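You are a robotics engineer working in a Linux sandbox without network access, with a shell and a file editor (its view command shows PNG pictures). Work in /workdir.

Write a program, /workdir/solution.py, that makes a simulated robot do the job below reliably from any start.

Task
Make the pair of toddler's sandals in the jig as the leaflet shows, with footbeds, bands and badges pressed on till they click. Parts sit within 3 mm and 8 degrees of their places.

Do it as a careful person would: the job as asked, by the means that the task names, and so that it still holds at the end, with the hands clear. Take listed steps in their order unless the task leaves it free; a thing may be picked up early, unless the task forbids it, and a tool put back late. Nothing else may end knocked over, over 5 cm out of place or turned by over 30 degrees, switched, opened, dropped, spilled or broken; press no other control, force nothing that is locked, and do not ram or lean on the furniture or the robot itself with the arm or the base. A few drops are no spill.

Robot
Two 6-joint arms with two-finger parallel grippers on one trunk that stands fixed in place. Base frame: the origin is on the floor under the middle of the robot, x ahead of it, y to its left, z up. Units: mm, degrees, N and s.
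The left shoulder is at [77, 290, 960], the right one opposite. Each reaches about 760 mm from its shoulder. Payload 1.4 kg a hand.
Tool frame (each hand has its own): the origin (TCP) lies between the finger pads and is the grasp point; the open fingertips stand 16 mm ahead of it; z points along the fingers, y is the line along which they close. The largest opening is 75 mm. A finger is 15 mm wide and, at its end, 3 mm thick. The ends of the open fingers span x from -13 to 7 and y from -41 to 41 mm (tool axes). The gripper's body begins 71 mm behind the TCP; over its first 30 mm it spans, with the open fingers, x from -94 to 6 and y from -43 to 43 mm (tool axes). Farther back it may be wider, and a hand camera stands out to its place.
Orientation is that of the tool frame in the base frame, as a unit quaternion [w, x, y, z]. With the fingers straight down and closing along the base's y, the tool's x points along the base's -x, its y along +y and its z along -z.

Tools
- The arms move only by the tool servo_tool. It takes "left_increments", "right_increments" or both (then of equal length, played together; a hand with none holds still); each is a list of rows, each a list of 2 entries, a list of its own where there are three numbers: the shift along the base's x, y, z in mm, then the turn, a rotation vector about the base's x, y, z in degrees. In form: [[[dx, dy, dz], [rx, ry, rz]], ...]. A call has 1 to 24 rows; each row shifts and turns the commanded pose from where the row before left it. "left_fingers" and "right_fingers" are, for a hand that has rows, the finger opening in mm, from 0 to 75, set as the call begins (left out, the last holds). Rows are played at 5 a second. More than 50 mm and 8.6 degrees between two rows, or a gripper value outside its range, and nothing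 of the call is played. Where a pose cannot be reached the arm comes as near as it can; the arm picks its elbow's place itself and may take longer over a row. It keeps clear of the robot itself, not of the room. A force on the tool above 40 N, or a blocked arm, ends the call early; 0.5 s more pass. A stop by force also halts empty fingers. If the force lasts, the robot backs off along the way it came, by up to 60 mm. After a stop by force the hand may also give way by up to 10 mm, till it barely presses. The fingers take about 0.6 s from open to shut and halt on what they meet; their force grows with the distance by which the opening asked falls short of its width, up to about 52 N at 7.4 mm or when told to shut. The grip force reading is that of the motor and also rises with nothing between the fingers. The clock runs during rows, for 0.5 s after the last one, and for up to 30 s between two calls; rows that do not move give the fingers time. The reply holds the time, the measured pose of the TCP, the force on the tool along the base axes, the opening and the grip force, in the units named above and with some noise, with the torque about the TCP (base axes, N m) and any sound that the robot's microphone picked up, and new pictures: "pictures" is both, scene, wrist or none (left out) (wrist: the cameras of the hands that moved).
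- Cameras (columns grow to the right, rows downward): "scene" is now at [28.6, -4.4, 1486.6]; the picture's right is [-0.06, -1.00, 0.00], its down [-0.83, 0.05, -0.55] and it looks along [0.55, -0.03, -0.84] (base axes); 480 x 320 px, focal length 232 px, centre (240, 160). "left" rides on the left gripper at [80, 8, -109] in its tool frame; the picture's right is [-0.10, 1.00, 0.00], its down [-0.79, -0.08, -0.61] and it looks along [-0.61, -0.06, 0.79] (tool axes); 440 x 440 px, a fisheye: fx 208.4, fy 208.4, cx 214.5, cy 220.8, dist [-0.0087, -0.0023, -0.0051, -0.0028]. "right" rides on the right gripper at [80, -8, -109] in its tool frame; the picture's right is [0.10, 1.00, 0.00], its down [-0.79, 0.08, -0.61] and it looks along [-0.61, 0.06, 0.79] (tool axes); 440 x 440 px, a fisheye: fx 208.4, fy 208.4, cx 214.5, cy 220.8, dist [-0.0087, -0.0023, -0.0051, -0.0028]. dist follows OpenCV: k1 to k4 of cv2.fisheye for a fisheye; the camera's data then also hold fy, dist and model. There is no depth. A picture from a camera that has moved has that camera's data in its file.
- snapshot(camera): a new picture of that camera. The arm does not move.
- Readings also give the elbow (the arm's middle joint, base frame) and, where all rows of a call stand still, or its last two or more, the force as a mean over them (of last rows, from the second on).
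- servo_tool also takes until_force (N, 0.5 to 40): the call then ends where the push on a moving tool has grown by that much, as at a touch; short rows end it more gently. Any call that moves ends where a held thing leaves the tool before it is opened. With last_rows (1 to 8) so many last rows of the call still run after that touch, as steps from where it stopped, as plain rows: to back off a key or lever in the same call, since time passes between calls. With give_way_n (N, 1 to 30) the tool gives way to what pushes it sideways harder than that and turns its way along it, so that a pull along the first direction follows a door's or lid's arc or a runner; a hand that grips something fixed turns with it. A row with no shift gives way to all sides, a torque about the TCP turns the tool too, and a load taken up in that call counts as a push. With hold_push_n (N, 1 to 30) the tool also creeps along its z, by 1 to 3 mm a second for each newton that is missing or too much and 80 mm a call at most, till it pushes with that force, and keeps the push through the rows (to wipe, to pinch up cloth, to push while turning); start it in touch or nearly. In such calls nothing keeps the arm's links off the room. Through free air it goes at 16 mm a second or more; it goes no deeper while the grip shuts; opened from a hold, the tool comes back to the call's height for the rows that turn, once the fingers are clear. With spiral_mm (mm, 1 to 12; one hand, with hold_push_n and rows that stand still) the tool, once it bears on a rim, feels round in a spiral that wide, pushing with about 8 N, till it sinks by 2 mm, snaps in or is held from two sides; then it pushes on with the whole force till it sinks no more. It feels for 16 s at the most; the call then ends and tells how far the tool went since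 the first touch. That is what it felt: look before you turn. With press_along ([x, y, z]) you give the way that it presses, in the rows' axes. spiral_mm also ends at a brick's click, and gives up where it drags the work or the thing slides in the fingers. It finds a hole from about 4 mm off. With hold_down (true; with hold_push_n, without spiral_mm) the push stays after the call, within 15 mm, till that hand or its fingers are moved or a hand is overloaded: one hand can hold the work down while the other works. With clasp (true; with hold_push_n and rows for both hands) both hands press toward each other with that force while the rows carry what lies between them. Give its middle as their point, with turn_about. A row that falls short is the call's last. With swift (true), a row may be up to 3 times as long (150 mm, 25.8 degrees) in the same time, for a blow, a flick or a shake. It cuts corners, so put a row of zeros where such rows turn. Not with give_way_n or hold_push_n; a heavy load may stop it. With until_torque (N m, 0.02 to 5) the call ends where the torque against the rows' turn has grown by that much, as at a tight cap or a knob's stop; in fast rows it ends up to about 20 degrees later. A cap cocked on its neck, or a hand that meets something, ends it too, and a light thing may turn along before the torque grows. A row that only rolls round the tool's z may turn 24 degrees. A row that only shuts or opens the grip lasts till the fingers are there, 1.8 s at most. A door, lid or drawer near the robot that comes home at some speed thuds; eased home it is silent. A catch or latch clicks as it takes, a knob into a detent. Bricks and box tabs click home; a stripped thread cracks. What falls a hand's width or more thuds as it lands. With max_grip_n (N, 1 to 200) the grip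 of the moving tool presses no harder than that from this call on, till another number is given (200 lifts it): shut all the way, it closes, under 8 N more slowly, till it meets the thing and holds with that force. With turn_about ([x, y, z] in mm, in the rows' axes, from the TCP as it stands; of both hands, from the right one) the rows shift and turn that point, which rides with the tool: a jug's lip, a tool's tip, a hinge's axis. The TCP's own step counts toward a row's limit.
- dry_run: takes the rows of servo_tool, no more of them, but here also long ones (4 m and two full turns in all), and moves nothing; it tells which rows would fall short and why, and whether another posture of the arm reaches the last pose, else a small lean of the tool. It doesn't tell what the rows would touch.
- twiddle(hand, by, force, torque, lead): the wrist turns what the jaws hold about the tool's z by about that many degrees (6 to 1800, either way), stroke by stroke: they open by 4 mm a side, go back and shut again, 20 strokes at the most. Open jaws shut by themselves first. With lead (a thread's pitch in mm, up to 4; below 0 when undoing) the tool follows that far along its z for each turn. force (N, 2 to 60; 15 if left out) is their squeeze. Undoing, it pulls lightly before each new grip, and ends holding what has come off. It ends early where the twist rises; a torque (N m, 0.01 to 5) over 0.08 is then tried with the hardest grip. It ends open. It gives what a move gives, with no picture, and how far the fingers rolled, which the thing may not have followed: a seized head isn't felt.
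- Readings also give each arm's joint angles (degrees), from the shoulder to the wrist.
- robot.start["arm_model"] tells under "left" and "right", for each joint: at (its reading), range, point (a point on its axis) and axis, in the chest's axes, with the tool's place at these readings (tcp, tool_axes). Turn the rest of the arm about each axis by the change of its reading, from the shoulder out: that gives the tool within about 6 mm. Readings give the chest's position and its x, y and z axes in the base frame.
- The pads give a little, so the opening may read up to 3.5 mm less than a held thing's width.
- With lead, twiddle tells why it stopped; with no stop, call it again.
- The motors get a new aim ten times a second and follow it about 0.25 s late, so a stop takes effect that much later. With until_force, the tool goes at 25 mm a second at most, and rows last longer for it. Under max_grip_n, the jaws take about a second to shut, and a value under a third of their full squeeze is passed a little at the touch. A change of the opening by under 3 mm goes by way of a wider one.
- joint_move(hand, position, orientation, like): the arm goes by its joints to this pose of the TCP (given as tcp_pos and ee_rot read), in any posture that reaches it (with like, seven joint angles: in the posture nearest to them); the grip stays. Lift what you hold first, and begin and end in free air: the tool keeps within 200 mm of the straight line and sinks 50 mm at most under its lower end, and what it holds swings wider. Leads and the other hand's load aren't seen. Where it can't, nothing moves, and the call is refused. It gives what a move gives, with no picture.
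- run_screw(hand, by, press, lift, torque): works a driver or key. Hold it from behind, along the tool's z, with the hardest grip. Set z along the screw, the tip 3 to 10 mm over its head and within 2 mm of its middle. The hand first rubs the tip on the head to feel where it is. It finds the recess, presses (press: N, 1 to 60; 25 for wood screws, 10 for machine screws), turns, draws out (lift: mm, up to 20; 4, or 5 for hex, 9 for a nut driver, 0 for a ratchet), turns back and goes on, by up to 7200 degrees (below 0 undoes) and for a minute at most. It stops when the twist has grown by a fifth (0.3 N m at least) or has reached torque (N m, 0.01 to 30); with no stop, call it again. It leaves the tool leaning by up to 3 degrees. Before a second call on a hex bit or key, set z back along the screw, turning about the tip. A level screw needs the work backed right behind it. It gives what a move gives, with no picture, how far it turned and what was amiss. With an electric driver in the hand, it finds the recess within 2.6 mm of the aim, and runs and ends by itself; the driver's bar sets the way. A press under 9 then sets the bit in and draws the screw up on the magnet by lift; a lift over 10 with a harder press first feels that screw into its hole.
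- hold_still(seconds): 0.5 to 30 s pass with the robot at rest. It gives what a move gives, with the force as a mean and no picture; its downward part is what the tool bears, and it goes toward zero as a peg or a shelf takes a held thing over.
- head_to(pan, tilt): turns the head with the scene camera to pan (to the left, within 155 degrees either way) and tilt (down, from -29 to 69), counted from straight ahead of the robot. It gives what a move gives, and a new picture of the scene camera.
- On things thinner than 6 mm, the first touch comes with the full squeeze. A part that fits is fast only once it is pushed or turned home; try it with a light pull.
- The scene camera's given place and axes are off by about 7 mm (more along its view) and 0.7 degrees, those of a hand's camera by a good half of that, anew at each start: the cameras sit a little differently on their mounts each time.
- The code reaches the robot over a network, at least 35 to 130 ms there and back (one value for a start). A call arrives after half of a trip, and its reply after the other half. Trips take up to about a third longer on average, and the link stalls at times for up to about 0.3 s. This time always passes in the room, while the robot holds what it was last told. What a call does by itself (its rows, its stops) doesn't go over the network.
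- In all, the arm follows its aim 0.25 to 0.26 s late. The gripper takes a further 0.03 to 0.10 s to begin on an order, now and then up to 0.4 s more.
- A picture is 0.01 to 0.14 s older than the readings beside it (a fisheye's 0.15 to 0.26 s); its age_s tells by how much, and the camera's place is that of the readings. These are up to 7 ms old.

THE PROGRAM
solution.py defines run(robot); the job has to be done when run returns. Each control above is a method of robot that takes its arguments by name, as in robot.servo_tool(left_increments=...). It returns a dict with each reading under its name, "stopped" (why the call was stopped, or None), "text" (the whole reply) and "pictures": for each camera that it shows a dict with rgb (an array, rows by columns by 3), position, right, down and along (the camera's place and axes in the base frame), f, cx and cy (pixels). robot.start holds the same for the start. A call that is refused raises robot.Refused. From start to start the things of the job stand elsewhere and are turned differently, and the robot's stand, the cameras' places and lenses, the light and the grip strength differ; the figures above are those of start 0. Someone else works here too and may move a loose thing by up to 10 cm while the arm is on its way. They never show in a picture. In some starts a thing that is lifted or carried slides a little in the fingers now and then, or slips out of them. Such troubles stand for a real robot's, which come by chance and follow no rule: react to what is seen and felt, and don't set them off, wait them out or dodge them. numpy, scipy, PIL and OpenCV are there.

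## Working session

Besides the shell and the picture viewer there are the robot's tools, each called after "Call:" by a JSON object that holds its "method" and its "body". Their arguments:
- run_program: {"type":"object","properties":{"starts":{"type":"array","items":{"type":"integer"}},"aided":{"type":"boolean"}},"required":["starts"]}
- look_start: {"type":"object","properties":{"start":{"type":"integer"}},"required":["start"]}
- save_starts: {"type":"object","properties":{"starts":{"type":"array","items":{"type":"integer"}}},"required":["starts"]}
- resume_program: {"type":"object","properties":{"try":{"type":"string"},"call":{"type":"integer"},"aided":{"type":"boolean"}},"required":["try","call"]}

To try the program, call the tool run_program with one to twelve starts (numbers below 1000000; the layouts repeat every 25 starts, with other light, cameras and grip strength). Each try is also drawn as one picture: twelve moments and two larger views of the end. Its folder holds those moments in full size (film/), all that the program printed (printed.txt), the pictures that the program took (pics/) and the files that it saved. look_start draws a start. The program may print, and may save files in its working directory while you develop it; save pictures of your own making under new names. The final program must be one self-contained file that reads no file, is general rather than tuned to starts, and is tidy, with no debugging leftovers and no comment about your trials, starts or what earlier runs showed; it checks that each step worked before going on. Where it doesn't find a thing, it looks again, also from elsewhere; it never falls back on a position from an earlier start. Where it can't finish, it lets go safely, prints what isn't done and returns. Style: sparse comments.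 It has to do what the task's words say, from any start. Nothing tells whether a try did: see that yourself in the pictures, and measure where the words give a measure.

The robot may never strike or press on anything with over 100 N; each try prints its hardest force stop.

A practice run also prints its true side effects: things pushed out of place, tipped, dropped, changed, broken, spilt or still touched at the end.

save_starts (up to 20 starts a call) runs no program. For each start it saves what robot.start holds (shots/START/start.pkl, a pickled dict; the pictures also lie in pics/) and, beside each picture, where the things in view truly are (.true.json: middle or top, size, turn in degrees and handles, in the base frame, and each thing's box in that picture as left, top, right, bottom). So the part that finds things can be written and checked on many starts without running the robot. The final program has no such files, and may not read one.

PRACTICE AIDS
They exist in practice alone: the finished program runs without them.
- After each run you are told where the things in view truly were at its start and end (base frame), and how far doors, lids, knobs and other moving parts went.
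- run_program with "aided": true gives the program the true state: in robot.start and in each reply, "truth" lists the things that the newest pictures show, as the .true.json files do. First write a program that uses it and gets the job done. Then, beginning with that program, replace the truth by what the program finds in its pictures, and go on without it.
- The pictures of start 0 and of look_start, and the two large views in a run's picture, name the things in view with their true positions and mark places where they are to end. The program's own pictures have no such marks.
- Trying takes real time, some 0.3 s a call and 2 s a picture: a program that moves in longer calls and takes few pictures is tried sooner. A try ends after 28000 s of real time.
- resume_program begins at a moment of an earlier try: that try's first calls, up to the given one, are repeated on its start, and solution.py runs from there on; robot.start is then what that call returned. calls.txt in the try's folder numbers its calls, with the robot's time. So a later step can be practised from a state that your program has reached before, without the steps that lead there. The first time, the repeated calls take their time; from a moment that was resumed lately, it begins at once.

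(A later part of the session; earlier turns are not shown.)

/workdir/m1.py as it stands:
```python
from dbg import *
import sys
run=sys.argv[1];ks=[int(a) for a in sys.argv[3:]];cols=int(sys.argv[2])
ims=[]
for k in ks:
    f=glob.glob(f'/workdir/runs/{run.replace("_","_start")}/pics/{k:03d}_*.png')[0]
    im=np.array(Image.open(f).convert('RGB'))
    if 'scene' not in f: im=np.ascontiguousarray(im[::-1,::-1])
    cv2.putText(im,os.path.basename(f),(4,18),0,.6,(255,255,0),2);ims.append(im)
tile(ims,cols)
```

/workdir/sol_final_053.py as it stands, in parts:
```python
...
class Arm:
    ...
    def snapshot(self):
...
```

Call:
{"method": "resume_program", "body": {"try": "053_start443", "call": 250}}

```text
start 443: the program ran to its end; ended at 482 s after 0 calls; force stops 1, the hardest at 40 N; side effects: none; picture: runs/055_start443/film.png
truly, at the start (base frame, mm): left sandal sole middle [467.0, 67.0, 752.0], turned 100.0 degrees; heel cushion middle [658.0, 145.0, 748.0], turned -65.0 degrees; squeaker middle [332.0, 111.0, 748.0], turned 70.0 degrees; light module middle [633.0, 342.0, 748.0], turned -71.0 degrees; right sandal sole middle [481.0, -310.0, 752.0], turned 92.0 degrees; heel cushion middle [466.0, -430.0, 748.0], turned 0.0 degrees; squeaker middle [350.0, -447.0, 748.0], turned 83.0 degrees; light module middle [318.0, -366.0, 748.0], turned 29.0 degrees; left sandal footbed middle [470.0, 249.0, 747.0], turned -75.0 degrees; orange low sandal band middle [347.0, 381.0, 763.0], turned -177.0 degrees; teal high sandal band middle [295.0, 260.0, 769.0], turned 99.0 degrees; yellow star badge middle [265.0, -131.0, 759.0], turned -90.0 degrees; right sandal footbed middle [646.0, -444.0, 747.0], turned 76.0 degrees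; teal low sandal band middle [289.0, -230.0, 763.0], turned 58.0 degrees; orange high sandal band middle [237.0, -350.0, 769.0], turned -12.0 degrees; purple flower badge middle [265.0, -70.0, 759.0], turned -90.0 degrees
truly, at the end (base frame, mm): left sandal sole middle [442.0, -39.0, 764.0], turned -90.0 degrees; heel cushion middle [387.0, -40.0, 771.0], turned -93.0 degrees; squeaker middle [432.0, -40.0, 771.0], turned 57.0 degrees; light module middle [479.0, -39.0, 771.0], turned -90.0 degrees; right sandal sole middle [442.0, -163.0, 764.0], turned -90.0 degrees; heel cushion middle [466.0, -430.0, 748.0], turned 0.0 degrees; squeaker middle [350.0, -447.0, 748.0], turned 83.0 degrees; light module middle [318.0, -366.0, 748.0], turned 29.0 degrees; left sandal footbed middle [470.0, 249.0, 747.0], turned -75.0 degrees; orange low sandal band middle [347.0, 381.0, 763.0], turned -177.0 degrees; teal high sandal band middle [295.0, 260.0, 769.0], turned 99.0 degrees; yellow star badge middle [265.0, -131.0, 759.0], turned -90.0 degrees; right sandal footbed middle [646.0, -444.0, 747.0], turned 76.0 degrees; teal low sandal band middle [289.0, -230.0, 763.0], turned 58.0 degrees; orange high sandal band middle [237.0, -350.0, 769.0], turned -12.0 degrees; purple flower badge middle [265.0, -70.0, 759.0], turned -90.0 degrees
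time_s: 481.9 | left_tcp_pos: [295.0, 314.5, 1022.4] | left_ee_rot: [0.067, -0.088, 0.994, 0.006] | left_force: [-0.4, -0.2, -0.5] | left_mean force: [-0.18, -0.33, -0.26] | left_torque: [0.02, 0.0, 0.0] | left_width: 75.0 | left_gripper_force: 0.1 | left_joint angles: [-4.1, -4.7, 0.0, 98.6, 78.5, 90.9, 6.0] | left_elbow: [57.9, 300.1, 1223.0] | right_tcp_pos: [316.2, -366.0, 794.5] | right_ee_rot: [0.091, 0.521, 0.847, -0.052] | right_for
```

Call:
{"method": "resume_program", "body": {"try": "053_start432", "call": 265}}

```text
start 432: the program ran to its end; ended at 550 s after 0 calls; force stops 1, the hardest at 40 N; side effects: none; picture: runs/056_start432/film.png
truly, at the start (base frame, mm): left sandal sole middle [206.0, 135.0, 752.0], turned 8.0 degrees; heel cushion middle [255.0, 284.0, 748.0], turned -93.0 degrees; squeaker middle [416.0, 252.0, 748.0], turned -61.0 degrees; light module middle [344.0, 71.0, 748.0], turned -38.0 degrees; right sandal sole middle [345.0, -291.0, 752.0], turned 97.0 degrees; heel cushion middle [489.0, -499.0, 748.0], turned -88.0 degrees; squeaker middle [584.0, -438.0, 748.0], turned -9.0 degrees; light module middle [533.0, -353.0, 748.0], turned -83.0 degrees; left sandal footbed middle [388.0, 155.0, 747.0], turned 98.0 degrees; orange low sandal band middle [537.0, -57.0, 763.0], turned 83.0 degrees; teal high sandal band middle [240.0, 355.0, 769.0], turned 124.0 degrees; yellow star badge middle [215.0, -131.0, 759.0], turned -90.0 degrees; right sandal footbed middle [342.0, -428.0, 747.0], turned -84.0 degrees; teal low sandal band middle [223.0, -542.0, 763.0], turned 139.0 degrees; orange high sandal band middle [202.0, -267.0, 769.0], turned -59.0 degrees; purple flower badge middle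 [215.0, -70.0, 759.0], turned -90.0 degrees
truly, at the end (base frame, mm): left sandal sole middle [391.0, -38.0, 764.0], turned -89.0 degrees; heel cushion middle [336.0, -38.0, 771.0], turned -75.0 degrees; squeaker middle [382.0, -39.0, 771.0], turned -104.0 degrees; light module middle [428.0, -37.0, 771.0], turned -89.0 degrees; right sandal sole middle [392.0, -162.0, 764.0], turned -90.0 degrees; heel cushion middle [489.0, -499.0, 748.0], turned -88.0 degrees; squeaker middle [584.0, -438.0, 748.0], turned -9.0 degrees; light module middle [533.0, -353.0, 748.0], turned -83.0 degrees; left sandal footbed middle [388.0, 155.0, 747.0], turned 98.0 degrees; orange low sandal band middle [537.0, -57.0, 763.0], turned 83.0 degrees; teal high sandal band middle [240.0, 355.0, 769.0], turned 124.0 degrees; yellow star badge middle [215.0, -131.0, 759.0], turned -90.0 degrees; right sandal footbed middle [342.0, -428.0, 747.0], turned -84.0 degrees; teal low sandal band middle [223.0, -542.0, 763.0], turned 139.0 degrees; orange high sandal band middle [202.0, -267.0, 769.0], turned -59.0 degrees; purple flower badge middle [215.0, -70.0, 759.0], turned -90.0 degrees
time_s: 550.0 | left_tcp_pos: [271.8, 310.6, 1022.4] | left_ee_rot: [0.097, -0.066, 0.993, 0.004] | left_force: [-0.4, -1.1, 0.9] | left_torque: [-0.02, 0.0, 0.01] | left_width: 75.0 | left_gripper_force: 0.1 | left_joint angles: [-3.3, -12.8, 0.0, 105.4, 76.4, 90.5, 4.1] | left_elbow: [21.1, 298.0, 1217.0] | right_tcp_pos: [528.0, -354.0, 758.6] | right_ee_rot: [0.117, -0.057, 0.991, -0.018] | right_force: [0.7, 0.9, 2.5] | right_torque: [
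```

```bash
cd /workdir && ls runs/053_start443/pics | grep png | tr '\n' ' ' | head -c 1500; echo; grep -n "Shape(" sol_final_053.py | head -20; sed -n 118,175p runs/053_start443/calls.txt | awk '{printf "%s:%s%s ", $1,$2,($4=="snapshot"?"*":"")}'
```

```text
000_left.png 000_right.png 000_scene.png 005_scene.png 011_right.png 014_right.png 017_right.png 020_right.png 022_right.png 025_right.png 031_left.png 033_left.png 037_left.png 040_left.png 043_left.png 046_left.png 049_left.png 052_left.png 054_left.png 057_left.png 061_right.png 064_right.png 066_right.png 069_right.png 073_left.png 075_left.png 084_left.png 094_left.png 096_left.png 104_left.png 106_left.png 111_left.png 114_left.png 118_right.png 120_right.png 125_right.png 135_right.png 137_right.png 147_right.png 149_right.png 151_right.png 153_right.png 156_right.png 158_right.png 166_right.png 169_right.png 171_right.png 173_right.png 175_right.png 178_right.png 180_right.png 182_right.png 184_right.png 187_right.png 189_right.png 194_right.png 196_right.png 201_right.png 205_right.png 209_left.png 215_left.png 222_left.png 224_left.png 238_left.png 240_left.png 245_left.png 250_left.png 252_left.png 258_left.png 261_left.png 266_left.png 277_left.png 279_left.png 286_left.png 289_right.png 294_right.png 299_right.png 301_right.png 307_right.png 310_right.png 314_right.png 320_right.png 322_right.png 329_right.png 331_right.png 335_right.png 341_right.png 343_right.png 350_right.png 354_left.png 356_left.png 363_left.png 366_left.png 368_left.png 370_left.png 372_left.png 374_left.png 379_left.png 381_left.png 390_left.png 393_right.png 395_right.png 400_right.png 409_right.png 411_right.png 418_right.png 420_right.png 425_right.png 429_left.png 431_left.png 438_left
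298:    return Shape(colour, [Prism([mirrored(FOOT, side)], 0, height)], step=3, marks=marks, top_only=True)
309:    return Shape(colour, [Prism([profile], -14, 14, ACROSS)] + tabs, period=180, marks=marks, rests=(90, 180))
317:    return Shape(colour, layers + [Prism([circle(0, 0, 3.5, 12)], 0, 6)], 360 // lobes, 1, floor=11, rests=(44, 180))
321:    return Shape('rim', [Prism([mirrored(widened(RIM, 6.25), side), mirrored(RIM, side)[::-1]], 0, RIM_HEIGHT)], step=3)
349:PLATE = Shape('wood', [Prism([box(0, 0, 216.7, 239.9)], 0.6, PLATE_HEIGHT - 0.6)], period=180, step=4)
350:NEXT_JOB = Shape('grey', [Prism([[(-190, -512), (-190, -900), (330, -900), (330, -680), (88, -524)]], 0, 30)], step=50)
352:HOLDER = Shape('grey', [Prism([box(0, 0, 31, 102)], 0, 16.5)])
353:LEAFLET = Shape('white', [Prism([[(0, -97), (265, 38), (265, 45), (0, 97)]], -210, 210, LENGTHWISE)], step=50)
354:MODULE = Shape('green', [Prism([box(0, 0, 21.6, 29.6)], 0.3, 15.7)], period=180, step=1, rests=(90,))
355:SQUEAKER = Shape('yellow', rounded(circle(0, 0, 7.75), 16, 1.2), period=0, step=1, rests=(90,))
356:CUSHION = Shape('red', rounded(circle(0, 0, 12.7, 36), 16, 1.6), period=0, step=1, rests=(90,))
118:259.1 119:259.2* 120:263.0 121:263.0* 122:267.2 123:267.2* 124:270.2 125:270.2* 126:276.9 127:276.9* 128:278.8 129:278.8* 130:280.1 131:281.6 132:282.8 133:284.3 134:285.5 135:288.1 136:291.3 137:291.4* 138:294.8 139:294.9* 140:299.1 141:299.2* 142:302.6 143:302.6* 144:309.9 145:309.9* 146:312.9 147:313.0* 148:317.2 149:317.3* 150:320.6 151:320.7* 152:327.9 153:328.0* 154:331.6 155:331.7* 156:333.6 157:333.7* 158:335.3 159:336.8 160:337.9 161:340.6 162:340.6* 163:342.5 164:342.6* 165:343.9 166:345.1 167:347.2 168:348.7 169:348.7* 170:349.7 171:351.1 172:351.2* 173:356.9 174:357.7 175:362.3 
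```

```bash
cd /workdir && python3 m1.py 053_443 5 118 120 125 135 137 147 156 158 166 187 189 194 196 201 205 && ls -t v | head -2
```

```text
a.png
last053.png
```

View /workdir/v/a.png

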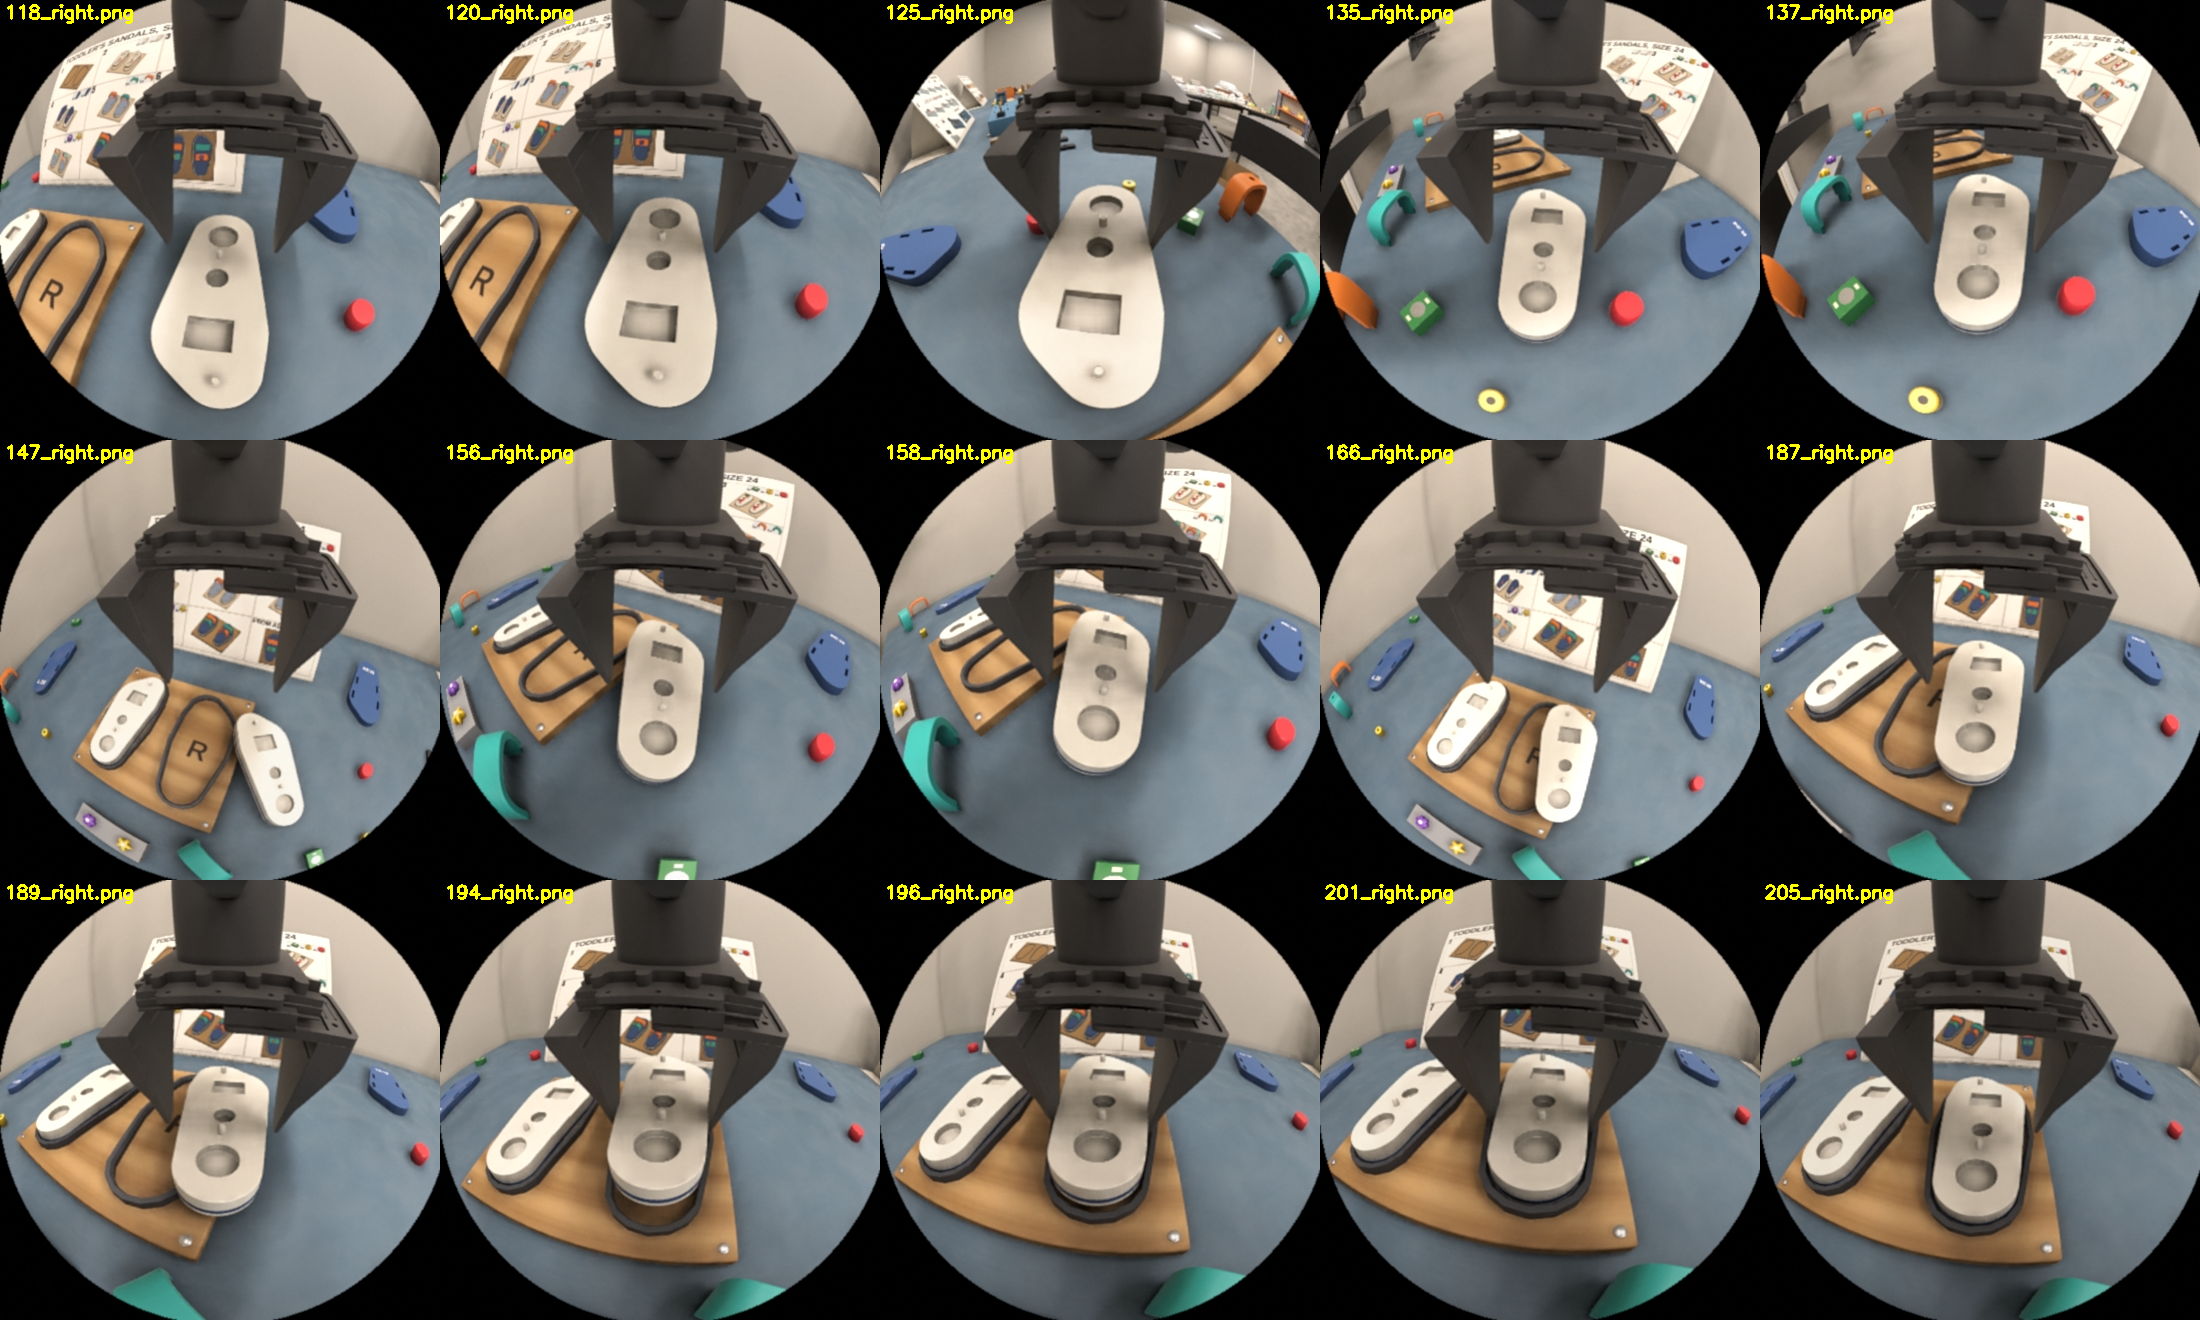

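Call:
{"method": "resume_program", "body": {"try": "053_start443", "call": 175}}

```text
start 443: the program ran to its end; ended at 362 s after 0 calls; force stops 1, the hardest at 40 N; side effects: none; picture: runs/057_start443/film.png
truly, at the start (base frame, mm): left sandal sole middle [467.0, 67.0, 752.0], turned 100.0 degrees; heel cushion middle [658.0, 145.0, 748.0], turned -65.0 degrees; squeaker middle [332.0, 111.0, 748.0], turned 70.0 degrees; light module middle [633.0, 342.0, 748.0], turned -71.0 degrees; right sandal sole middle [481.0, -310.0, 752.0], turned 92.0 degrees; heel cushion middle [466.0, -430.0, 748.0], turned 0.0 degrees; squeaker middle [350.0, -447.0, 748.0], turned 83.0 degrees; light module middle [318.0, -366.0, 748.0], turned 29.0 degrees; left sandal footbed middle [470.0, 249.0, 747.0], turned -75.0 degrees; orange low sandal band middle [347.0, 381.0, 763.0], turned -177.0 degrees; teal high sandal band middle [295.0, 260.0, 769.0], turned 99.0 degrees; yellow star badge middle [265.0, -131.0, 759.0], turned -90.0 degrees; right sandal footbed middle [646.0, -444.0, 747.0], turned 76.0 degrees; teal low sandal band middle [289.0, -230.0, 763.0], turned 58.0 degrees; orange high sandal band middle [237.0, -350.0, 769.0], turned -12.0 degrees; purple flower badge middle [265.0, -70.0, 759.0], turned -90.0 degrees
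truly, at the end (base frame, mm): left sandal sole middle [442.0, -38.0, 764.0], turned -90.0 degrees; heel cushion middle [658.0, 145.0, 748.0], turned -65.0 degrees; squeaker middle [332.0, 111.0, 748.0], turned 70.0 degrees; light module middle [633.0, 342.0, 748.0], turned -71.0 degrees; right sandal sole middle [442.0, -163.0, 764.0], turned -90.0 degrees; heel cushion middle [466.0, -430.0, 748.0], turned 0.0 degrees; squeaker middle [350.0, -447.0, 748.0], turned 83.0 degrees; light module middle [318.0, -366.0, 748.0], turned 29.0 degrees; left sandal footbed middle [470.0, 249.0, 747.0], turned -75.0 degrees; orange low sandal band middle [347.0, 381.0, 763.0], turned -177.0 degrees; teal high sandal band middle [295.0, 260.0, 769.0], turned 99.0 degrees; yellow star badge middle [265.0, -131.0, 759.0], turned -90.0 degrees; right sandal footbed middle [646.0, -444.0, 747.0], turned 76.0 degrees; teal low sandal band middle [289.0, -230.0, 763.0], turned 58.0 degrees; orange high sandal band middle [237.0, -350.0, 769.0], turned -12.0 degrees; purple flower badge middle [265.0, -70.0, 759.0], turned -90.0 degrees
time_s: 362.3 | left_tcp_pos: [629.8, 341.4, 797.5] | left_ee_rot: [0.24, -0.196, 0.95, 0.042] | left_force: [-0.3, 0.4, 1.0] | left_mean force: [-0.58, 0.31, 1.17] | left_torque: [0.01, 0.05, -0.02] | left_width: 48.0 | left_gripper_force: 0.1 | left_joint angles: [-3.0, 61.9, 0.0, 54.1, 37.0, 98.7, 18.2] | left_elbow: [312.9, 313.1, 1084.0] | right_tcp_pos: [224.5, -507.9, 1022.4] | right_ee_rot: [0.068, 0.387, 0.919, -0.031] | right_forc
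```

```bash
cd /workdir && sed -n 60,260p runs/053_start443/calls.txt | awk '{printf "%s:%s%s ", $1,$2,($4=="snapshot"?"*":"")}'; echo; echo; sed -n 60,265p runs/053_start432/calls.txt | awk '{printf "%s:%s%s ", $1,$2,($4=="snapshot"?"*":"")}'; cat runs/057_start443/printed.txt
```

```text
60:159.6 61:161.1 62:162.3 63:167.1 64:167.2* 65:169.2 66:171.8 67:173.3 68:174.3 69:175.7 70:181.3 71:182.9 72:182.9* 73:184.9 74:185.0* 75:186.3 76:187.8 77:189.0 78:190.5 79:191.7 80:195.1 81:195.2* 82:197.0 83:197.1* 84:198.4 85:200.6 86:202.6 87:202.7* 88:204.1 89:205.3 90:205.3* 91:212.2 92:216.8 93:216.9* 94:218.9 95:218.9* 96:220.6 97:222.1 98:223.3 99:227.7 100:227.8* 101:229.8 102:232.1 103:233.8 104:234.8 105:236.2 106:241.8 107:243.3 108:243.4* 109:245.4 110:245.4* 111:246.7 112:247.9 113:249.1 114:250.6 115:252.1 116:253.3 117:256.1 118:259.1 119:259.2* 120:263.0 121:263.0* 122:267.2 123:267.2* 124:270.2 125:270.2* 126:276.9 127:276.9* 128:278.8 129:278.8* 130:280.1 131:281.6 132:282.8 133:284.3 134:285.5 135:288.1 136:291.3 137:291.4* 138:294.8 139:294.9* 140:299.1 141:299.2* 142:302.6 143:302.6* 144:309.9 145:309.9* 146:312.9 147:313.0* 148:317.2 149:317.3* 150:320.6 151:320.7* 152:327.9 153:328.0* 154:331.6 155:331.7* 156:333.6 157:333.7* 158:335.3 159:336.8 160:337.9 161:340.6 162:340.6* 163:342.5 164:342.6* 165:343.9 166:345.1 167:347.2 168:348.7 169:348.7* 170:349.7 171:351.1 172:351.2* 173:356.9 174:357.7 175:362.3 176:362.4* 177:364.3 178:365.6 179:369.0 180:370.9 181:371.0* 182:372.2 183:373.4 184:374.4 185:375.6 186:381.1 187:382.4 188:382.5* 189:384.3 190:384.4* 191:385.9 192:387.1 193:388.3 194:389.4 195:390.6 196:391.9 197:393.8 198:395.1 199:397.6 200:399.4 201:400.4 202:401.8 203:401.9* 204:407.6 205:407.7* 206:409.7 207:413.6 208:415.1 209:415.2* 210:416.4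 211:417.4 212:418.6 213:423.1 214:423.1* 215:425.1 216:425.1* 217:426.5 218:429.0 219:430.6 220:431.6 221:432.9 222:433.0* 223:438.3 224:438.4* 225:440.4 226:442.8 227:445.4 228:447.1 229:447.1* 230:448.4 231:449.6 232:450.8 233:452.0 234:453.1 235:454.1 236:455.3 237:460.8 238:461.6 239:461.7* 240:463.7 241:463.8* 242:465.1 243:466.8 244:469.0 245:470.4 246:471.4 247:472.6 248:472.7* 249:477.6 250:481.9 251:481.9* 252:483.8 253:487.6 254:488.8 255:488.9* 256:490.1 257:491.6 258:492.8 259:498.0 260:498.1* 

60:163.8* 61:172.4 62:177.9 63:179.8 64:179.9* 65:181.8 66:181.8* 67:183.7 68:186.4 69:187.8 70:191.3 71:191.4* 72:194.6 73:194.6* 74:197.7 75:197.7* 76:199.9 77:199.9* 78:206.8 79:209.2 80:214.0 81:214.0* 82:217.1 83:217.2* 84:219.8 85:219.8* 86:222.8 87:222.8* 88:225.8 89:225.9* 90:230.9 91:231.0* 92:233.4 93:233.4* 94:236.4 95:236.4* 96:239.1 97:239.2* 98:244.6 99:244.6* 100:254.6 101:260.0 102:262.2 103:262.2* 104:264.0 105:264.1* 106:266.1 107:268.9 108:270.2 109:273.6 110:273.7* 111:276.7 112:277.0* 113:280.9 114:280.9* 115:283.5 116:283.6* 117:293.2 118:293.3* 119:296.1 120:296.2* 121:300.0 122:300.1* 123:302.7 124:302.8* 125:310.5 126:310.6* 127:317.0 128:317.0* 129:318.7 130:318.7* 131:320.4 132:321.8 133:323.0 134:327.0 135:327.0* 136:329.5 137:329.5* 138:331.4 139:333.8 140:335.2 141:335.3* 142:336.8 143:338.2 144:338.2* 145:348.9 146:348.9* 147:350.8 148:350.8* 149:352.1 150:353.2 151:354.7 152:356.2 153:357.4 154:361.2 155:361.2* 156:363.1 157:365.3 158:367.0 159:368.0 160:369.3 161:374.9 162:376.4 163:376.5* 164:378.4 165:378.4* 166:380.0 167:381.5 168:382.6 169:384.8 170:387.8 171:387.8* 172:391.3 173:391.4* 174:395.5 175:395.5* 176:398.7 177:398.7* 178:405.8 179:405.8* 180:407.4 181:407.4* 182:409.1 183:410.5 184:411.7 185:415.5 186:415.5* 187:417.4 188:417.4*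 189:418.7 190:421.2 191:422.4 192:422.5* 193:423.5 194:424.9 195:424.9* 196:430.7 197:431.7 198:436.1 199:436.1* 200:437.9 201:441.9 202:443.3 203:443.4* 204:444.6 205:445.8 206:446.7 207:447.9 208:452.1 209:452.1* 210:454.0 211:454.0* 212:455.4 213:458.3 214:459.9 215:460.8 216:462.0 217:462.0* 218:468.6 219:468.6* 220:470.4 221:474.3 222:475.6 223:475.7* 224:476.9 225:478.1 226:479.3 227:480.2 228:481.4 229:486.6 230:486.6* 231:488.6 232:488.7* 233:490.0 234:492.9 235:494.9 236:495.8 237:497.0 238:497.0* 239:503.9 240:503.9* 241:505.8 242:509.4 243:510.6 244:510.6* 245:511.9 246:513.5 247:514.6 248:520.1 249:522.1 250:522.1* 251:524.2 252:524.2* 253:525.5 254:526.7 255:529.1 256:530.8 257:531.5 258:532.7 259:532.7* 260:537.8 261:542.4 262:542.5* 263:544.2 264:548.3 265:550.0 time_s: 362.3 | left_tcp_pos: [629.8, 341.4, 797.5] | left_ee_rot: [0.24, -0.196, 0.95, 0.042] | left_force: [-0.3, 0.4, 1.0] | left_mean force: [-0.58, 0.31, 1.17] | left_torque: [0.01, 0.05, -0.02] | left_width: 48.0 | left_gripper_force: 0.1 | left_joint angles: [-3.0, 61.9, 0.0, 54.1, 37.0, 98.7, 18.2] | left_elbow: [312.9, 313.1, 1084.0] | right_tcp_pos: [224.5, -507.9, 1022.4] | right_ee_rot: [0.068, 0.387, 0.919, -0.031] | right_forc
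```

Call:
{"method": "resume_program", "body": {"try": "053_start443", "call": 117}}

```text
start 443: the program ran to its end; ended at 256 s after 0 calls; force stops 1, the hardest at 40 N; side effects: none; picture: runs/058_start443/film.png
truly, at the start (base frame, mm): left sandal sole middle [467.0, 67.0, 752.0], turned 100.0 degrees; heel cushion middle [658.0, 145.0, 748.0], turned -65.0 degrees; squeaker middle [332.0, 111.0, 748.0], turned 70.0 degrees; light module middle [633.0, 342.0, 748.0], turned -71.0 degrees; right sandal sole middle [481.0, -310.0, 752.0], turned 92.0 degrees; heel cushion middle [466.0, -430.0, 748.0], turned 0.0 degrees; squeaker middle [350.0, -447.0, 748.0], turned 83.0 degrees; light module middle [318.0, -366.0, 748.0], turned 29.0 degrees; left sandal footbed middle [470.0, 249.0, 747.0], turned -75.0 degrees; orange low sandal band middle [347.0, 381.0, 763.0], turned -177.0 degrees; teal high sandal band middle [295.0, 260.0, 769.0], turned 99.0 degrees; yellow star badge middle [265.0, -131.0, 759.0], turned -90.0 degrees; right sandal footbed middle [646.0, -444.0, 747.0], turned 76.0 degrees; teal low sandal band middle [289.0, -230.0, 763.0], turned 58.0 degrees; orange high sandal band middle [237.0, -350.0, 769.0], turned -12.0 degrees; purple flower badge middle [265.0, -70.0, 759.0], turned -90.0 degrees
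truly, at the end (base frame, mm): left sandal sole middle [442.0, -38.0, 764.0], turned -90.0 degrees; heel cushion middle [658.0, 145.0, 748.0], turned -65.0 degrees; squeaker middle [332.0, 111.0, 748.0], turned 70.0 degrees; light module middle [633.0, 342.0, 748.0], turned -71.0 degrees; right sandal sole middle [443.0, -268.0, 762.0], turned -58.0 degrees; heel cushion middle [466.0, -430.0, 748.0], turned 0.0 degrees; squeaker middle [350.0, -447.0, 748.0], turned 83.0 degrees; light module middle [318.0, -366.0, 748.0], turned 29.0 degrees; left sandal footbed middle [470.0, 249.0, 747.0], turned -75.0 degrees; orange low sandal band middle [347.0, 381.0, 763.0], turned -177.0 degrees; teal high sandal band middle [295.0, 260.0, 769.0], turned 99.0 degrees; yellow star badge middle [265.0, -131.0, 759.0], turned -90.0 degrees; right sandal footbed middle [646.0, -444.0, 747.0], turned 76.0 degrees; teal low sandal band middle [289.0, -230.0, 763.0], turned 58.0 degrees; orange high sandal band middle [237.0, -350.0, 769.0], turned -12.0 degrees; purple flower badge middle [265.0, -70.0, 759.0], turned -90.0 degrees
time_s: 256.1 | left_tcp_pos: [299.8, 317.2, 1025.1] | left_ee_rot: [0.068, -0.093, 0.993, 0.006] | left_force: [0.0, -0.1, -0.2] | left_torque: [0.02, 0.0, 0.0] | left_width: 75.0 | left_gripper_force: 0.1 | left_joint angles: [-4.7, -3.6, 0.0, 97.0, 78.9, 90.8, 6.0] | left_elbow: [63.1, 300.1, 1222.9] | right_tcp_pos: [416.0, -199.3, 804.3] | right_ee_rot: [0.089, -0.105, 0.99, 0.004] | right_force: [-2.3, -0.7, 0.1] | right_torque: [-0.0
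```

Call:
{"method": "resume_program", "body": {"try": "053_start443", "call": 70}}

```text
start 443: the program ran to its end; ended at 181 s after 0 calls; force stops 0; side effects: none; picture: runs/059_start443/film.png
truly, at the start (base frame, mm): left sandal sole middle [467.0, 67.0, 752.0], turned 100.0 degrees; heel cushion middle [658.0, 145.0, 748.0], turned -65.0 degrees; squeaker middle [332.0, 111.0, 748.0], turned 70.0 degrees; light module middle [633.0, 342.0, 748.0], turned -71.0 degrees; right sandal sole middle [481.0, -310.0, 752.0], turned 92.0 degrees; heel cushion middle [466.0, -430.0, 748.0], turned 0.0 degrees; squeaker middle [350.0, -447.0, 748.0], turned 83.0 degrees; light module middle [318.0, -366.0, 748.0], turned 29.0 degrees; left sandal footbed middle [470.0, 249.0, 747.0], turned -75.0 degrees; orange low sandal band middle [347.0, 381.0, 763.0], turned -177.0 degrees; teal high sandal band middle [295.0, 260.0, 769.0], turned 99.0 degrees; yellow star badge middle [265.0, -131.0, 759.0], turned -90.0 degrees; right sandal footbed middle [646.0, -444.0, 747.0], turned 76.0 degrees; teal low sandal band middle [289.0, -230.0, 763.0], turned 58.0 degrees; orange high sandal band middle [237.0, -350.0, 769.0], turned -12.0 degrees; purple flower badge middle [265.0, -70.0, 759.0], turned -90.0 degrees
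truly, at the end (base frame, mm): left sandal sole middle [423.0, 119.0, 752.0], turned -32.0 degrees; heel cushion middle [658.0, 145.0, 748.0], turned -65.0 degrees; squeaker middle [332.0, 111.0, 748.0], turned 70.0 degrees; right sandal sole middle [481.0, -310.0, 752.0], turned 92.0 degrees; heel cushion middle [466.0, -430.0, 748.0], turned 0.0 degrees; squeaker middle [350.0, -447.0, 748.0], turned 83.0 degrees; light module middle [318.0, -366.0, 748.0], turned 29.0 degrees; left sandal footbed middle [470.0, 249.0, 747.0], turned -75.0 degrees; orange low sandal band middle [347.0, 381.0, 763.0], turned -177.0 degrees; teal high sandal band middle [295.0, 260.0, 769.0], turned 99.0 degrees; yellow star badge middle [265.0, -131.0, 759.0], turned -90.0 degrees; right sandal footbed middle [646.0, -444.0, 747.0], turned 76.0 degrees; teal low sandal band middle [289.0, -230.0, 763.0], turned 58.0 degrees; orange high sandal band middle [237.0, -350.0, 769.0], turned -12.0 degrees; purple flower badge middle [265.0, -70.0, 759.0], turned -90.0 degrees; sealer handle middle [280.0, -650.0, 751.0], turned -90.0 degrees
time_s: 181.3 | left_tcp_pos: [405.1, 94.3, 851.2] | left_ee_rot: [0.085, -0.458, 0.884, 0.049] | left_force: [-2.3, 1.1, -0.8] | left_torque: [-0.03, 0.0, -0.03] | left_width: 75.0 | left_gripper_force: 0.1 | left_joint angles: [29.3, 33.4, 0.0, 89.6, 56.3, 101.1, 83.9] | left_elbow: [204.1, 219.1, 1179.9] | right_tcp_pos: [224.5, -507.7, 1018.7] | right_ee_rot: [0.07, 0.387, 0.919, -0.031] | right_force: [0.4, -0.1, -0.1] | right_torque:
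```

```bash
cd /workdir && cat > solution.py <<'EOF'
def run(robot):
    s = robot.start
    print(s['stopped'], [(k, s[k]) for k in s if k.endswith(('_force', '_pos', '_width', 'heard'))])
EOF
```

```text
(no output)
```

Call:
{"method": "resume_program", "body": {"try": "053_start443", "call": 86}}

```text
start 443: the program ran to its end; ended at 202 s after 0 calls; force stops 0; side effects: sandal left sole is still touched; picture: runs/060_start443/film.png
truly, at the start (base frame, mm): left sandal sole middle [467.0, 67.0, 752.0], turned 100.0 degrees; heel cushion middle [658.0, 145.0, 748.0], turned -65.0 degrees; squeaker middle [332.0, 111.0, 748.0], turned 70.0 degrees; light module middle [633.0, 342.0, 748.0], turned -71.0 degrees; right sandal sole middle [481.0, -310.0, 752.0], turned 92.0 degrees; heel cushion middle [466.0, -430.0, 748.0], turned 0.0 degrees; squeaker middle [350.0, -447.0, 748.0], turned 83.0 degrees; light module middle [318.0, -366.0, 748.0], turned 29.0 degrees; left sandal footbed middle [470.0, 249.0, 747.0], turned -75.0 degrees; orange low sandal band middle [347.0, 381.0, 763.0], turned -177.0 degrees; teal high sandal band middle [295.0, 260.0, 769.0], turned 99.0 degrees; yellow star badge middle [265.0, -131.0, 759.0], turned -90.0 degrees; right sandal footbed middle [646.0, -444.0, 747.0], turned 76.0 degrees; teal low sandal band middle [289.0, -230.0, 763.0], turned 58.0 degrees; orange high sandal band middle [237.0, -350.0, 769.0], turned -12.0 degrees; purple flower badge middle [265.0, -70.0, 759.0], turned -90.0 degrees
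truly, at the end (base frame, mm): left sandal sole middle [442.0, -39.0, 765.0], turned -90.0 degrees; squeaker middle [332.0, 111.0, 748.0], turned 70.0 degrees; light module middle [633.0, 342.0, 748.0], turned -71.0 degrees; right sandal sole middle [481.0, -310.0, 752.0], turned 92.0 degrees; heel cushion middle [466.0, -430.0, 748.0], turned 0.0 degrees; squeaker middle [350.0, -447.0, 748.0], turned 83.0 degrees; light module middle [318.0, -366.0, 748.0], turned 29.0 degrees; left sandal footbed middle [470.0, 249.0, 747.0], turned -75.0 degrees; orange low sandal band middle [347.0, 381.0, 763.0], turned -177.0 degrees; teal high sandal band middle [295.0, 260.0, 769.0], turned 99.0 degrees; yellow star badge middle [265.0, -131.0, 759.0], turned -90.0 degrees; right sandal footbed middle [646.0, -444.0, 747.0], turned 76.0 degrees; teal low sandal band middle [289.0, -230.0, 763.0], turned 58.0 degrees; orange high sandal band middle [237.0, -350.0, 769.0], turned -12.0 degrees; purple flower badge middle [265.0, -70.0, 759.0], turned -90.0 degrees; sealer handle middle [280.0, -650.0, 751.0], turned -90.0 degrees
stopped in row 4 (left hand): the force on the tool changed by as much as was asked; the commanded pose now lies on the row's line, as far along as the tool got [('left_tcp_pos', [412.4, -42.7, 778.8]), ('left_force', [-0.7, 0.7, 1.5]), ('left_width', 64.5), ('left_gripper_force', 57.5), ('right_tcp_pos', [224.5, -507.7, 1018.7]), ('right_force', [0.3, 0.0, -0.1]), ('right_width', 75.0), ('right_gripper_force', 0.1)]
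```

Call:
{"method": "resume_program", "body": {"try": "053_start443", "call": 103}}

```text
start 443: the program ran to its end; ended at 233 s after 0 calls; force stops 0; side effects: sandal right sole is still touched; picture: runs/061_start443/film.png
truly, at the start (base frame, mm): left sandal sole middle [467.0, 67.0, 752.0], turned 100.0 degrees; heel cushion middle [658.0, 145.0, 748.0], turned -65.0 degrees; squeaker middle [332.0, 111.0, 748.0], turned 70.0 degrees; light module middle [633.0, 342.0, 748.0], turned -71.0 degrees; right sandal sole middle [481.0, -310.0, 752.0], turned 92.0 degrees; heel cushion middle [466.0, -430.0, 748.0], turned 0.0 degrees; squeaker middle [350.0, -447.0, 748.0], turned 83.0 degrees; light module middle [318.0, -366.0, 748.0], turned 29.0 degrees; left sandal footbed middle [470.0, 249.0, 747.0], turned -75.0 degrees; orange low sandal band middle [347.0, 381.0, 763.0], turned -177.0 degrees; teal high sandal band middle [295.0, 260.0, 769.0], turned 99.0 degrees; yellow star badge middle [265.0, -131.0, 759.0], turned -90.0 degrees; right sandal footbed middle [646.0, -444.0, 747.0], turned 76.0 degrees; teal low sandal band middle [289.0, -230.0, 763.0], turned 58.0 degrees; orange high sandal band middle [237.0, -350.0, 769.0], turned -12.0 degrees; purple flower badge middle [265.0, -70.0, 759.0], turned -90.0 degrees
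truly, at the end (base frame, mm): left sandal sole middle [442.0, -38.0, 764.0], turned -90.0 degrees; heel cushion middle [658.0, 145.0, 748.0], turned -65.0 degrees; squeaker middle [332.0, 111.0, 748.0], turned 70.0 degrees; light module middle [633.0, 342.0, 748.0], turned -71.0 degrees; right sandal sole middle [440.0, -341.0, 752.0], turned -32.0 degrees; heel cushion middle [466.0, -430.0, 748.0], turned 0.0 degrees; squeaker middle [350.0, -447.0, 748.0], turned 83.0 degrees; light module middle [318.0, -366.0, 748.0], turned 29.0 degrees; left sandal footbed middle [470.0, 249.0, 747.0], turned -75.0 degrees; orange low sandal band middle [347.0, 381.0, 763.0], turned -177.0 degrees; teal high sandal band middle [295.0, 260.0, 769.0], turned 99.0 degrees; right sandal footbed middle [646.0, -444.0, 747.0], turned 76.0 degrees; teal low sandal band middle [289.0, -230.0, 763.0], turned 58.0 degrees; orange high sandal band middle [237.0, -350.0, 769.0], turned -12.0 degrees; clamp strip middle [440.0, -627.0, 753.0], turned 0.0 degrees; clamp strip middle [440.0, -675.0, 753.0], turned 0.0 degrees
stopped in row 5 (right hand): the force on the tool changed by as much as was asked; the commanded pose now lies on the row's line, as far along as the tool got [('left_tcp_pos', [300.0, 316.3, 1022.9]), ('left_force', [0.0, -0.1, -0.2]), ('left_width', 75.0), ('left_gripper_force', 0.1), ('right_tcp_pos', [428.3, -356.7, 765.5]), ('right_force', [0.9, 0.0, 2.6]), ('right_width', 65.0), ('right_gripper_force', 57.5)]
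```

Call:
{"method": "resume_program", "body": {"try": "053_start443", "call": 116}}

```text
start 443: the program ran to its end; ended at 253 s after 0 calls; force stops 0; side effects: sandal right sole is still touched; picture: runs/062_start443/film.png
truly, at the start (base frame, mm): left sandal sole middle [467.0, 67.0, 752.0], turned 100.0 degrees; heel cushion middle [658.0, 145.0, 748.0], turned -65.0 degrees; squeaker middle [332.0, 111.0, 748.0], turned 70.0 degrees; light module middle [633.0, 342.0, 748.0], turned -71.0 degrees; right sandal sole middle [481.0, -310.0, 752.0], turned 92.0 degrees; heel cushion middle [466.0, -430.0, 748.0], turned 0.0 degrees; squeaker middle [350.0, -447.0, 748.0], turned 83.0 degrees; light module middle [318.0, -366.0, 748.0], turned 29.0 degrees; left sandal footbed middle [470.0, 249.0, 747.0], turned -75.0 degrees; orange low sandal band middle [347.0, 381.0, 763.0], turned -177.0 degrees; teal high sandal band middle [295.0, 260.0, 769.0], turned 99.0 degrees; yellow star badge middle [265.0, -131.0, 759.0], turned -90.0 degrees; right sandal footbed middle [646.0, -444.0, 747.0], turned 76.0 degrees; teal low sandal band middle [289.0, -230.0, 763.0], turned 58.0 degrees; orange high sandal band middle [237.0, -350.0, 769.0], turned -12.0 degrees; purple flower badge middle [265.0, -70.0, 759.0], turned -90.0 degrees
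truly, at the end (base frame, mm): left sandal sole middle [442.0, -38.0, 764.0], turned -90.0 degrees; heel cushion middle [658.0, 145.0, 748.0], turned -65.0 degrees; squeaker middle [332.0, 111.0, 748.0], turned 70.0 degrees; light module middle [633.0, 342.0, 748.0], turned -71.0 degrees; right sandal sole middle [440.0, -342.0, 772.0], turned -32.0 degrees; heel cushion middle [466.0, -430.0, 748.0], turned 0.0 degrees; squeaker middle [350.0, -447.0, 748.0], turned 83.0 degrees; light module middle [318.0, -366.0, 748.0], turned 29.0 degrees; left sandal footbed middle [470.0, 249.0, 747.0], turned -75.0 degrees; orange low sandal band middle [347.0, 381.0, 763.0], turned -177.0 degrees; teal high sandal band middle [295.0, 260.0, 769.0], turned 99.0 degrees; yellow star badge middle [265.0, -131.0, 759.0], turned -90.0 degrees; right sandal footbed middle [646.0, -444.0, 747.0], turned 76.0 degrees; teal low sandal band middle [289.0, -230.0, 763.0], turned 58.0 degrees; orange high sandal band middle [237.0, -350.0, 769.0], turned -12.0 degrees; purple flower badge middle [265.0, -70.0, 759.0], turned -90.0 degrees
None [('left_tcp_pos', [300.0, 316.4, 1023.0]), ('left_force', [-0.1, 0.0, -0.2]), ('left_width', 75.0), ('left_gripper_force', 0.1), ('right_tcp_pos', [425.3, -368.9, 786.3]), ('right_force', [0.1, 0.1, -1.8]), ('right_width', 63.8), ('right_gripper_force', 58.5)]
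```

```bash
cd /workdir && cat > solution.py <<'EOF'
def run(robot):
    print(robot.start['text'].replace('\n', ' | '))
    robot.snapshot(camera='right')
    robot.snapshot(camera='scene')
EOF
grep -n "RIM_HEIGHT\|PLATE_HEIGHT" sol_final_053.py | head; grep -n "def go" -A48 sol_final_053.py
```

```text
279:PLATE_HEIGHT, RIM_HEIGHT, SOLE_HEIGHT, BED_HEIGHT, POCKET, TAB = 12.0, 5.7, 18.0, 14.0, 7.0, 11.0
321:    return Shape('rim', [Prism([mirrored(widened(RIM, 6.25), side), mirrored(RIM, side)[::-1]], 0, RIM_HEIGHT)], step=3)
349:PLATE = Shape('wood', [Prism([box(0, 0, 216.7, 239.9)], 0.6, PLATE_HEIGHT - 0.6)], period=180, step=4)
1119:                   at(SEAT_X, side * SEAT_Y, PLATE_HEIGHT), RIM_HEIGHT, waist(8.5), pads, [(MODULE_X, 0, 0), (CUSHION_X, 0, 0)])
1223:        self.fixed += [Part(self.belief, 'rim', rim_shape(side), T @ at(SEAT_X, side * SEAT_Y, PLATE_HEIGHT))
1266:        centre, good = put(self.jig, (-10, 0, PLATE_HEIGHT)), 0
1438:        floor = TABLE + PLATE_HEIGHT * on_plate
1063:    def goal(self):
1064-        return self.support.pose() @ self.seat
1065-
1066-    def astray(self):
1067-        """How far each corner is from its place."""
1068-        T, goal, corners = self.pose(), self.goal(), self.shape.corners
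1069-        turn = heading(T) - heading(goal)
1070-        return size(put(T, corners) - put(goal @ at(0, 0, 0, turn - wrap(turn, self.shape.period or 0.01)), corners))
1071-
1072-    def standing(self):
1073-        """Whether it stands on the bench as it was delivered."""
1074-        return self.ground is not None and tilt_of(self.pose()) < 6 and abs(self.pose()[2, 3] - TABLE - self.shape.floor) < 2
1075-
1076-    def tipped(self):
1077-        return tilt_of(self.pose()) > 40
1078-
1079-    def turning_grasps(self):
1080-        """Grasps whose jaws close along a line that the tipped piece can be righted about."""
1081-        T, small = self.pose(), self.shape.small
1082-        corners = put(T, self.shape.corners)
1083-        low, height = corners[:, 2].min(), np.ptp(corners[:, 2])
1084-        lines = [np.cross(UP, T[:3, 2])] if tilt_of(T) < 150 else [T[:3, 1], T[:3, 0]][:1 + small]
1085-        for (x, y, _), turn, tips, lean in itertools.product(
1086-                lines, (-90, 90), (max(height / 2 - 7, 2), height - 8)[:1 + small], range(-38, 53, 6)):
1087-            level = at(*self.centre()[:2], low, np.degrees(np.arctan2(y, x)) + turn)
1088-            yield Grasp(Grip(0, 0, 0, np.ptp(corners @ level[:3, 1]), tips, False), lean, inv(T) @ level)
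1089-
1090-    def stack(self):
1091-        """The piece and all that it will rest on."""
1092-        return [self] + (self.support.stack() if isinstance(self.support, Piece) else [self.support])
1093-
1094-    def lose(self):
1095-        self.last_seen = self.centre()
1096-        self.base = self.holder = None
1097-
1098-
1099-def across(shape, yaw, tips):
1100-    """The grip on a small shape where it is widest."""
1101-    x, y, _ = put(at(0, 0, 0, -yaw), shape.corners).T
1102-    return Grip(*put(at(0, 0, 0, yaw), (x[np.abs(y) > y.max() - 0.05].mean(), 0, 0))[:2], yaw, np.ptp(y), tips)
1103-
1104-
1105-def parts_list(belief, jig):
1106-    """The pieces in the leaflet's order."""
1107-    steps = [[] for _ in range(6)]
1108-    for side, word, low, high, badge in ((1, 'left', 'orange', 'teal', ('star', 'yellow', 5, 6.5)),
1109-                                         (-1, 'right', 'teal', 'orange', ('flower', 'purple', 6, 8.3))):
1110-        def add(step, name, *details, **options):
1111-            steps[step].append(Piece(belief, f'{word} {name}', *details, **options))
--
1166:    def go(self, arm, T, **options):
1167-        """Take the hand to T, round the leaflet; a load is carried low, a bare hand goes over everything."""
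1168-        load = put(arm.held.local(), arm.held.shape.samples[::4, :3]) if arm.held else np.zeros((0, 3))
1169-        points = np.vstack([hand_points(round(arm.width) if arm.held else 75), load])
1170-        things = self.things([arm.held]) + self.rims()
1171-        top = max([put(where, shape.corners)[:, 2].max() for shape, where in things] + [TABLE + 65])
1172-
1173-        def rise(P):
1174-            placed = put(P, points)
1175-            if not arm.held:
1176-                return max(top + 25 - placed[:, 2].min(), 0)
1177-            under = relief[tuple(np.clip(np.int32(placed[:, :2].T / 5 + 200), 0, 399))]
1178-            return 20 + arm.held.shape.radius / 10 + (under - placed[:, 2]).max()
1179-
1180-        relief = np.full((400, 400), TABLE)
1181-        for shape, where in things if arm.held else ():
1182-            corners = put(where, shape.corners)
1183-            mask = cv2.fillConvexPoly(np.zeros((400, 400), np.uint8), cv2.convexHull(np.int32(corners[:, 1::-1] / 5 + 200)), 1)
1184-            mask = cv2.dilate(mask, cv2.getStructuringElement(cv2.MORPH_ELLIPSE, (11, 11)))
1185-            relief = np.maximum(relief, mask * corners[:, 2].max())
1186-        arm.travel(T, rise, lambda P: self.inside(put(P, points)) > 15, **options)
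1187-
1188-    def inside(self, points):
1189-        """How far the points keep from the wall and the leaflet."""
1190-        if self.jig is None:
1191-            return np.inf
1192-        return min(WALL - put(inv(self.jig), points)[:, 1].max(), LEAFLET.distance(self.leaflet, points) - 6)
1193-
1194-    def in_sight(self, arm, T, point):
1195-        """Whether the camera of a hand at T sees the point past the robot's own platform."""
1196-        x, y, z = put(inv(arm.world(self.belief.x)), np.linspace(put(T, MOUNT[arm.side][:3, 3]), point, 24)).T
1197-        return not np.any((x < 166) & (np.abs(y) < 450) & (z < 850))
1198-
1199-    def mishaps(self, arm, T):
1200-        """How often things have lately gone wrong with the hand over that place, turned that way."""
1201-        return sum(hand is arm and size(F[:2, 3] - T[:2, 3]) < 20 and size(gap(F, T)[3:]) < 6 for hand, F in self.failures)
1202-
1203-    def use(self, arm):
1204-        """Get the other arm out of the way."""
1205-        if self.busy not in (None, arm):
1206-            self.park(self.busy)
1207-        self.busy = arm
1208-
1209-    def find_jig(self):
1210-        for pan in (None, 0, 25, -25):
1211-            reply = self.robot.snapshot(camera='scene') if pan is None else self.robot.head_to(pan=pan, tilt=58)
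1212-            rgb = reply['pictures']['scene']['rgb'] + 1.0
1213-            view = View(reply['pictures']['scene'], np.median(rgb / rgb.sum(axis=2, keepdims=True), axis=(0, 1)))
1214-            found = [match_blob(view, blob, PLATE, TABLE, [], (-15, 0, 15)) for blob in view.blobs('wood') if blob.sum() > 600]
```

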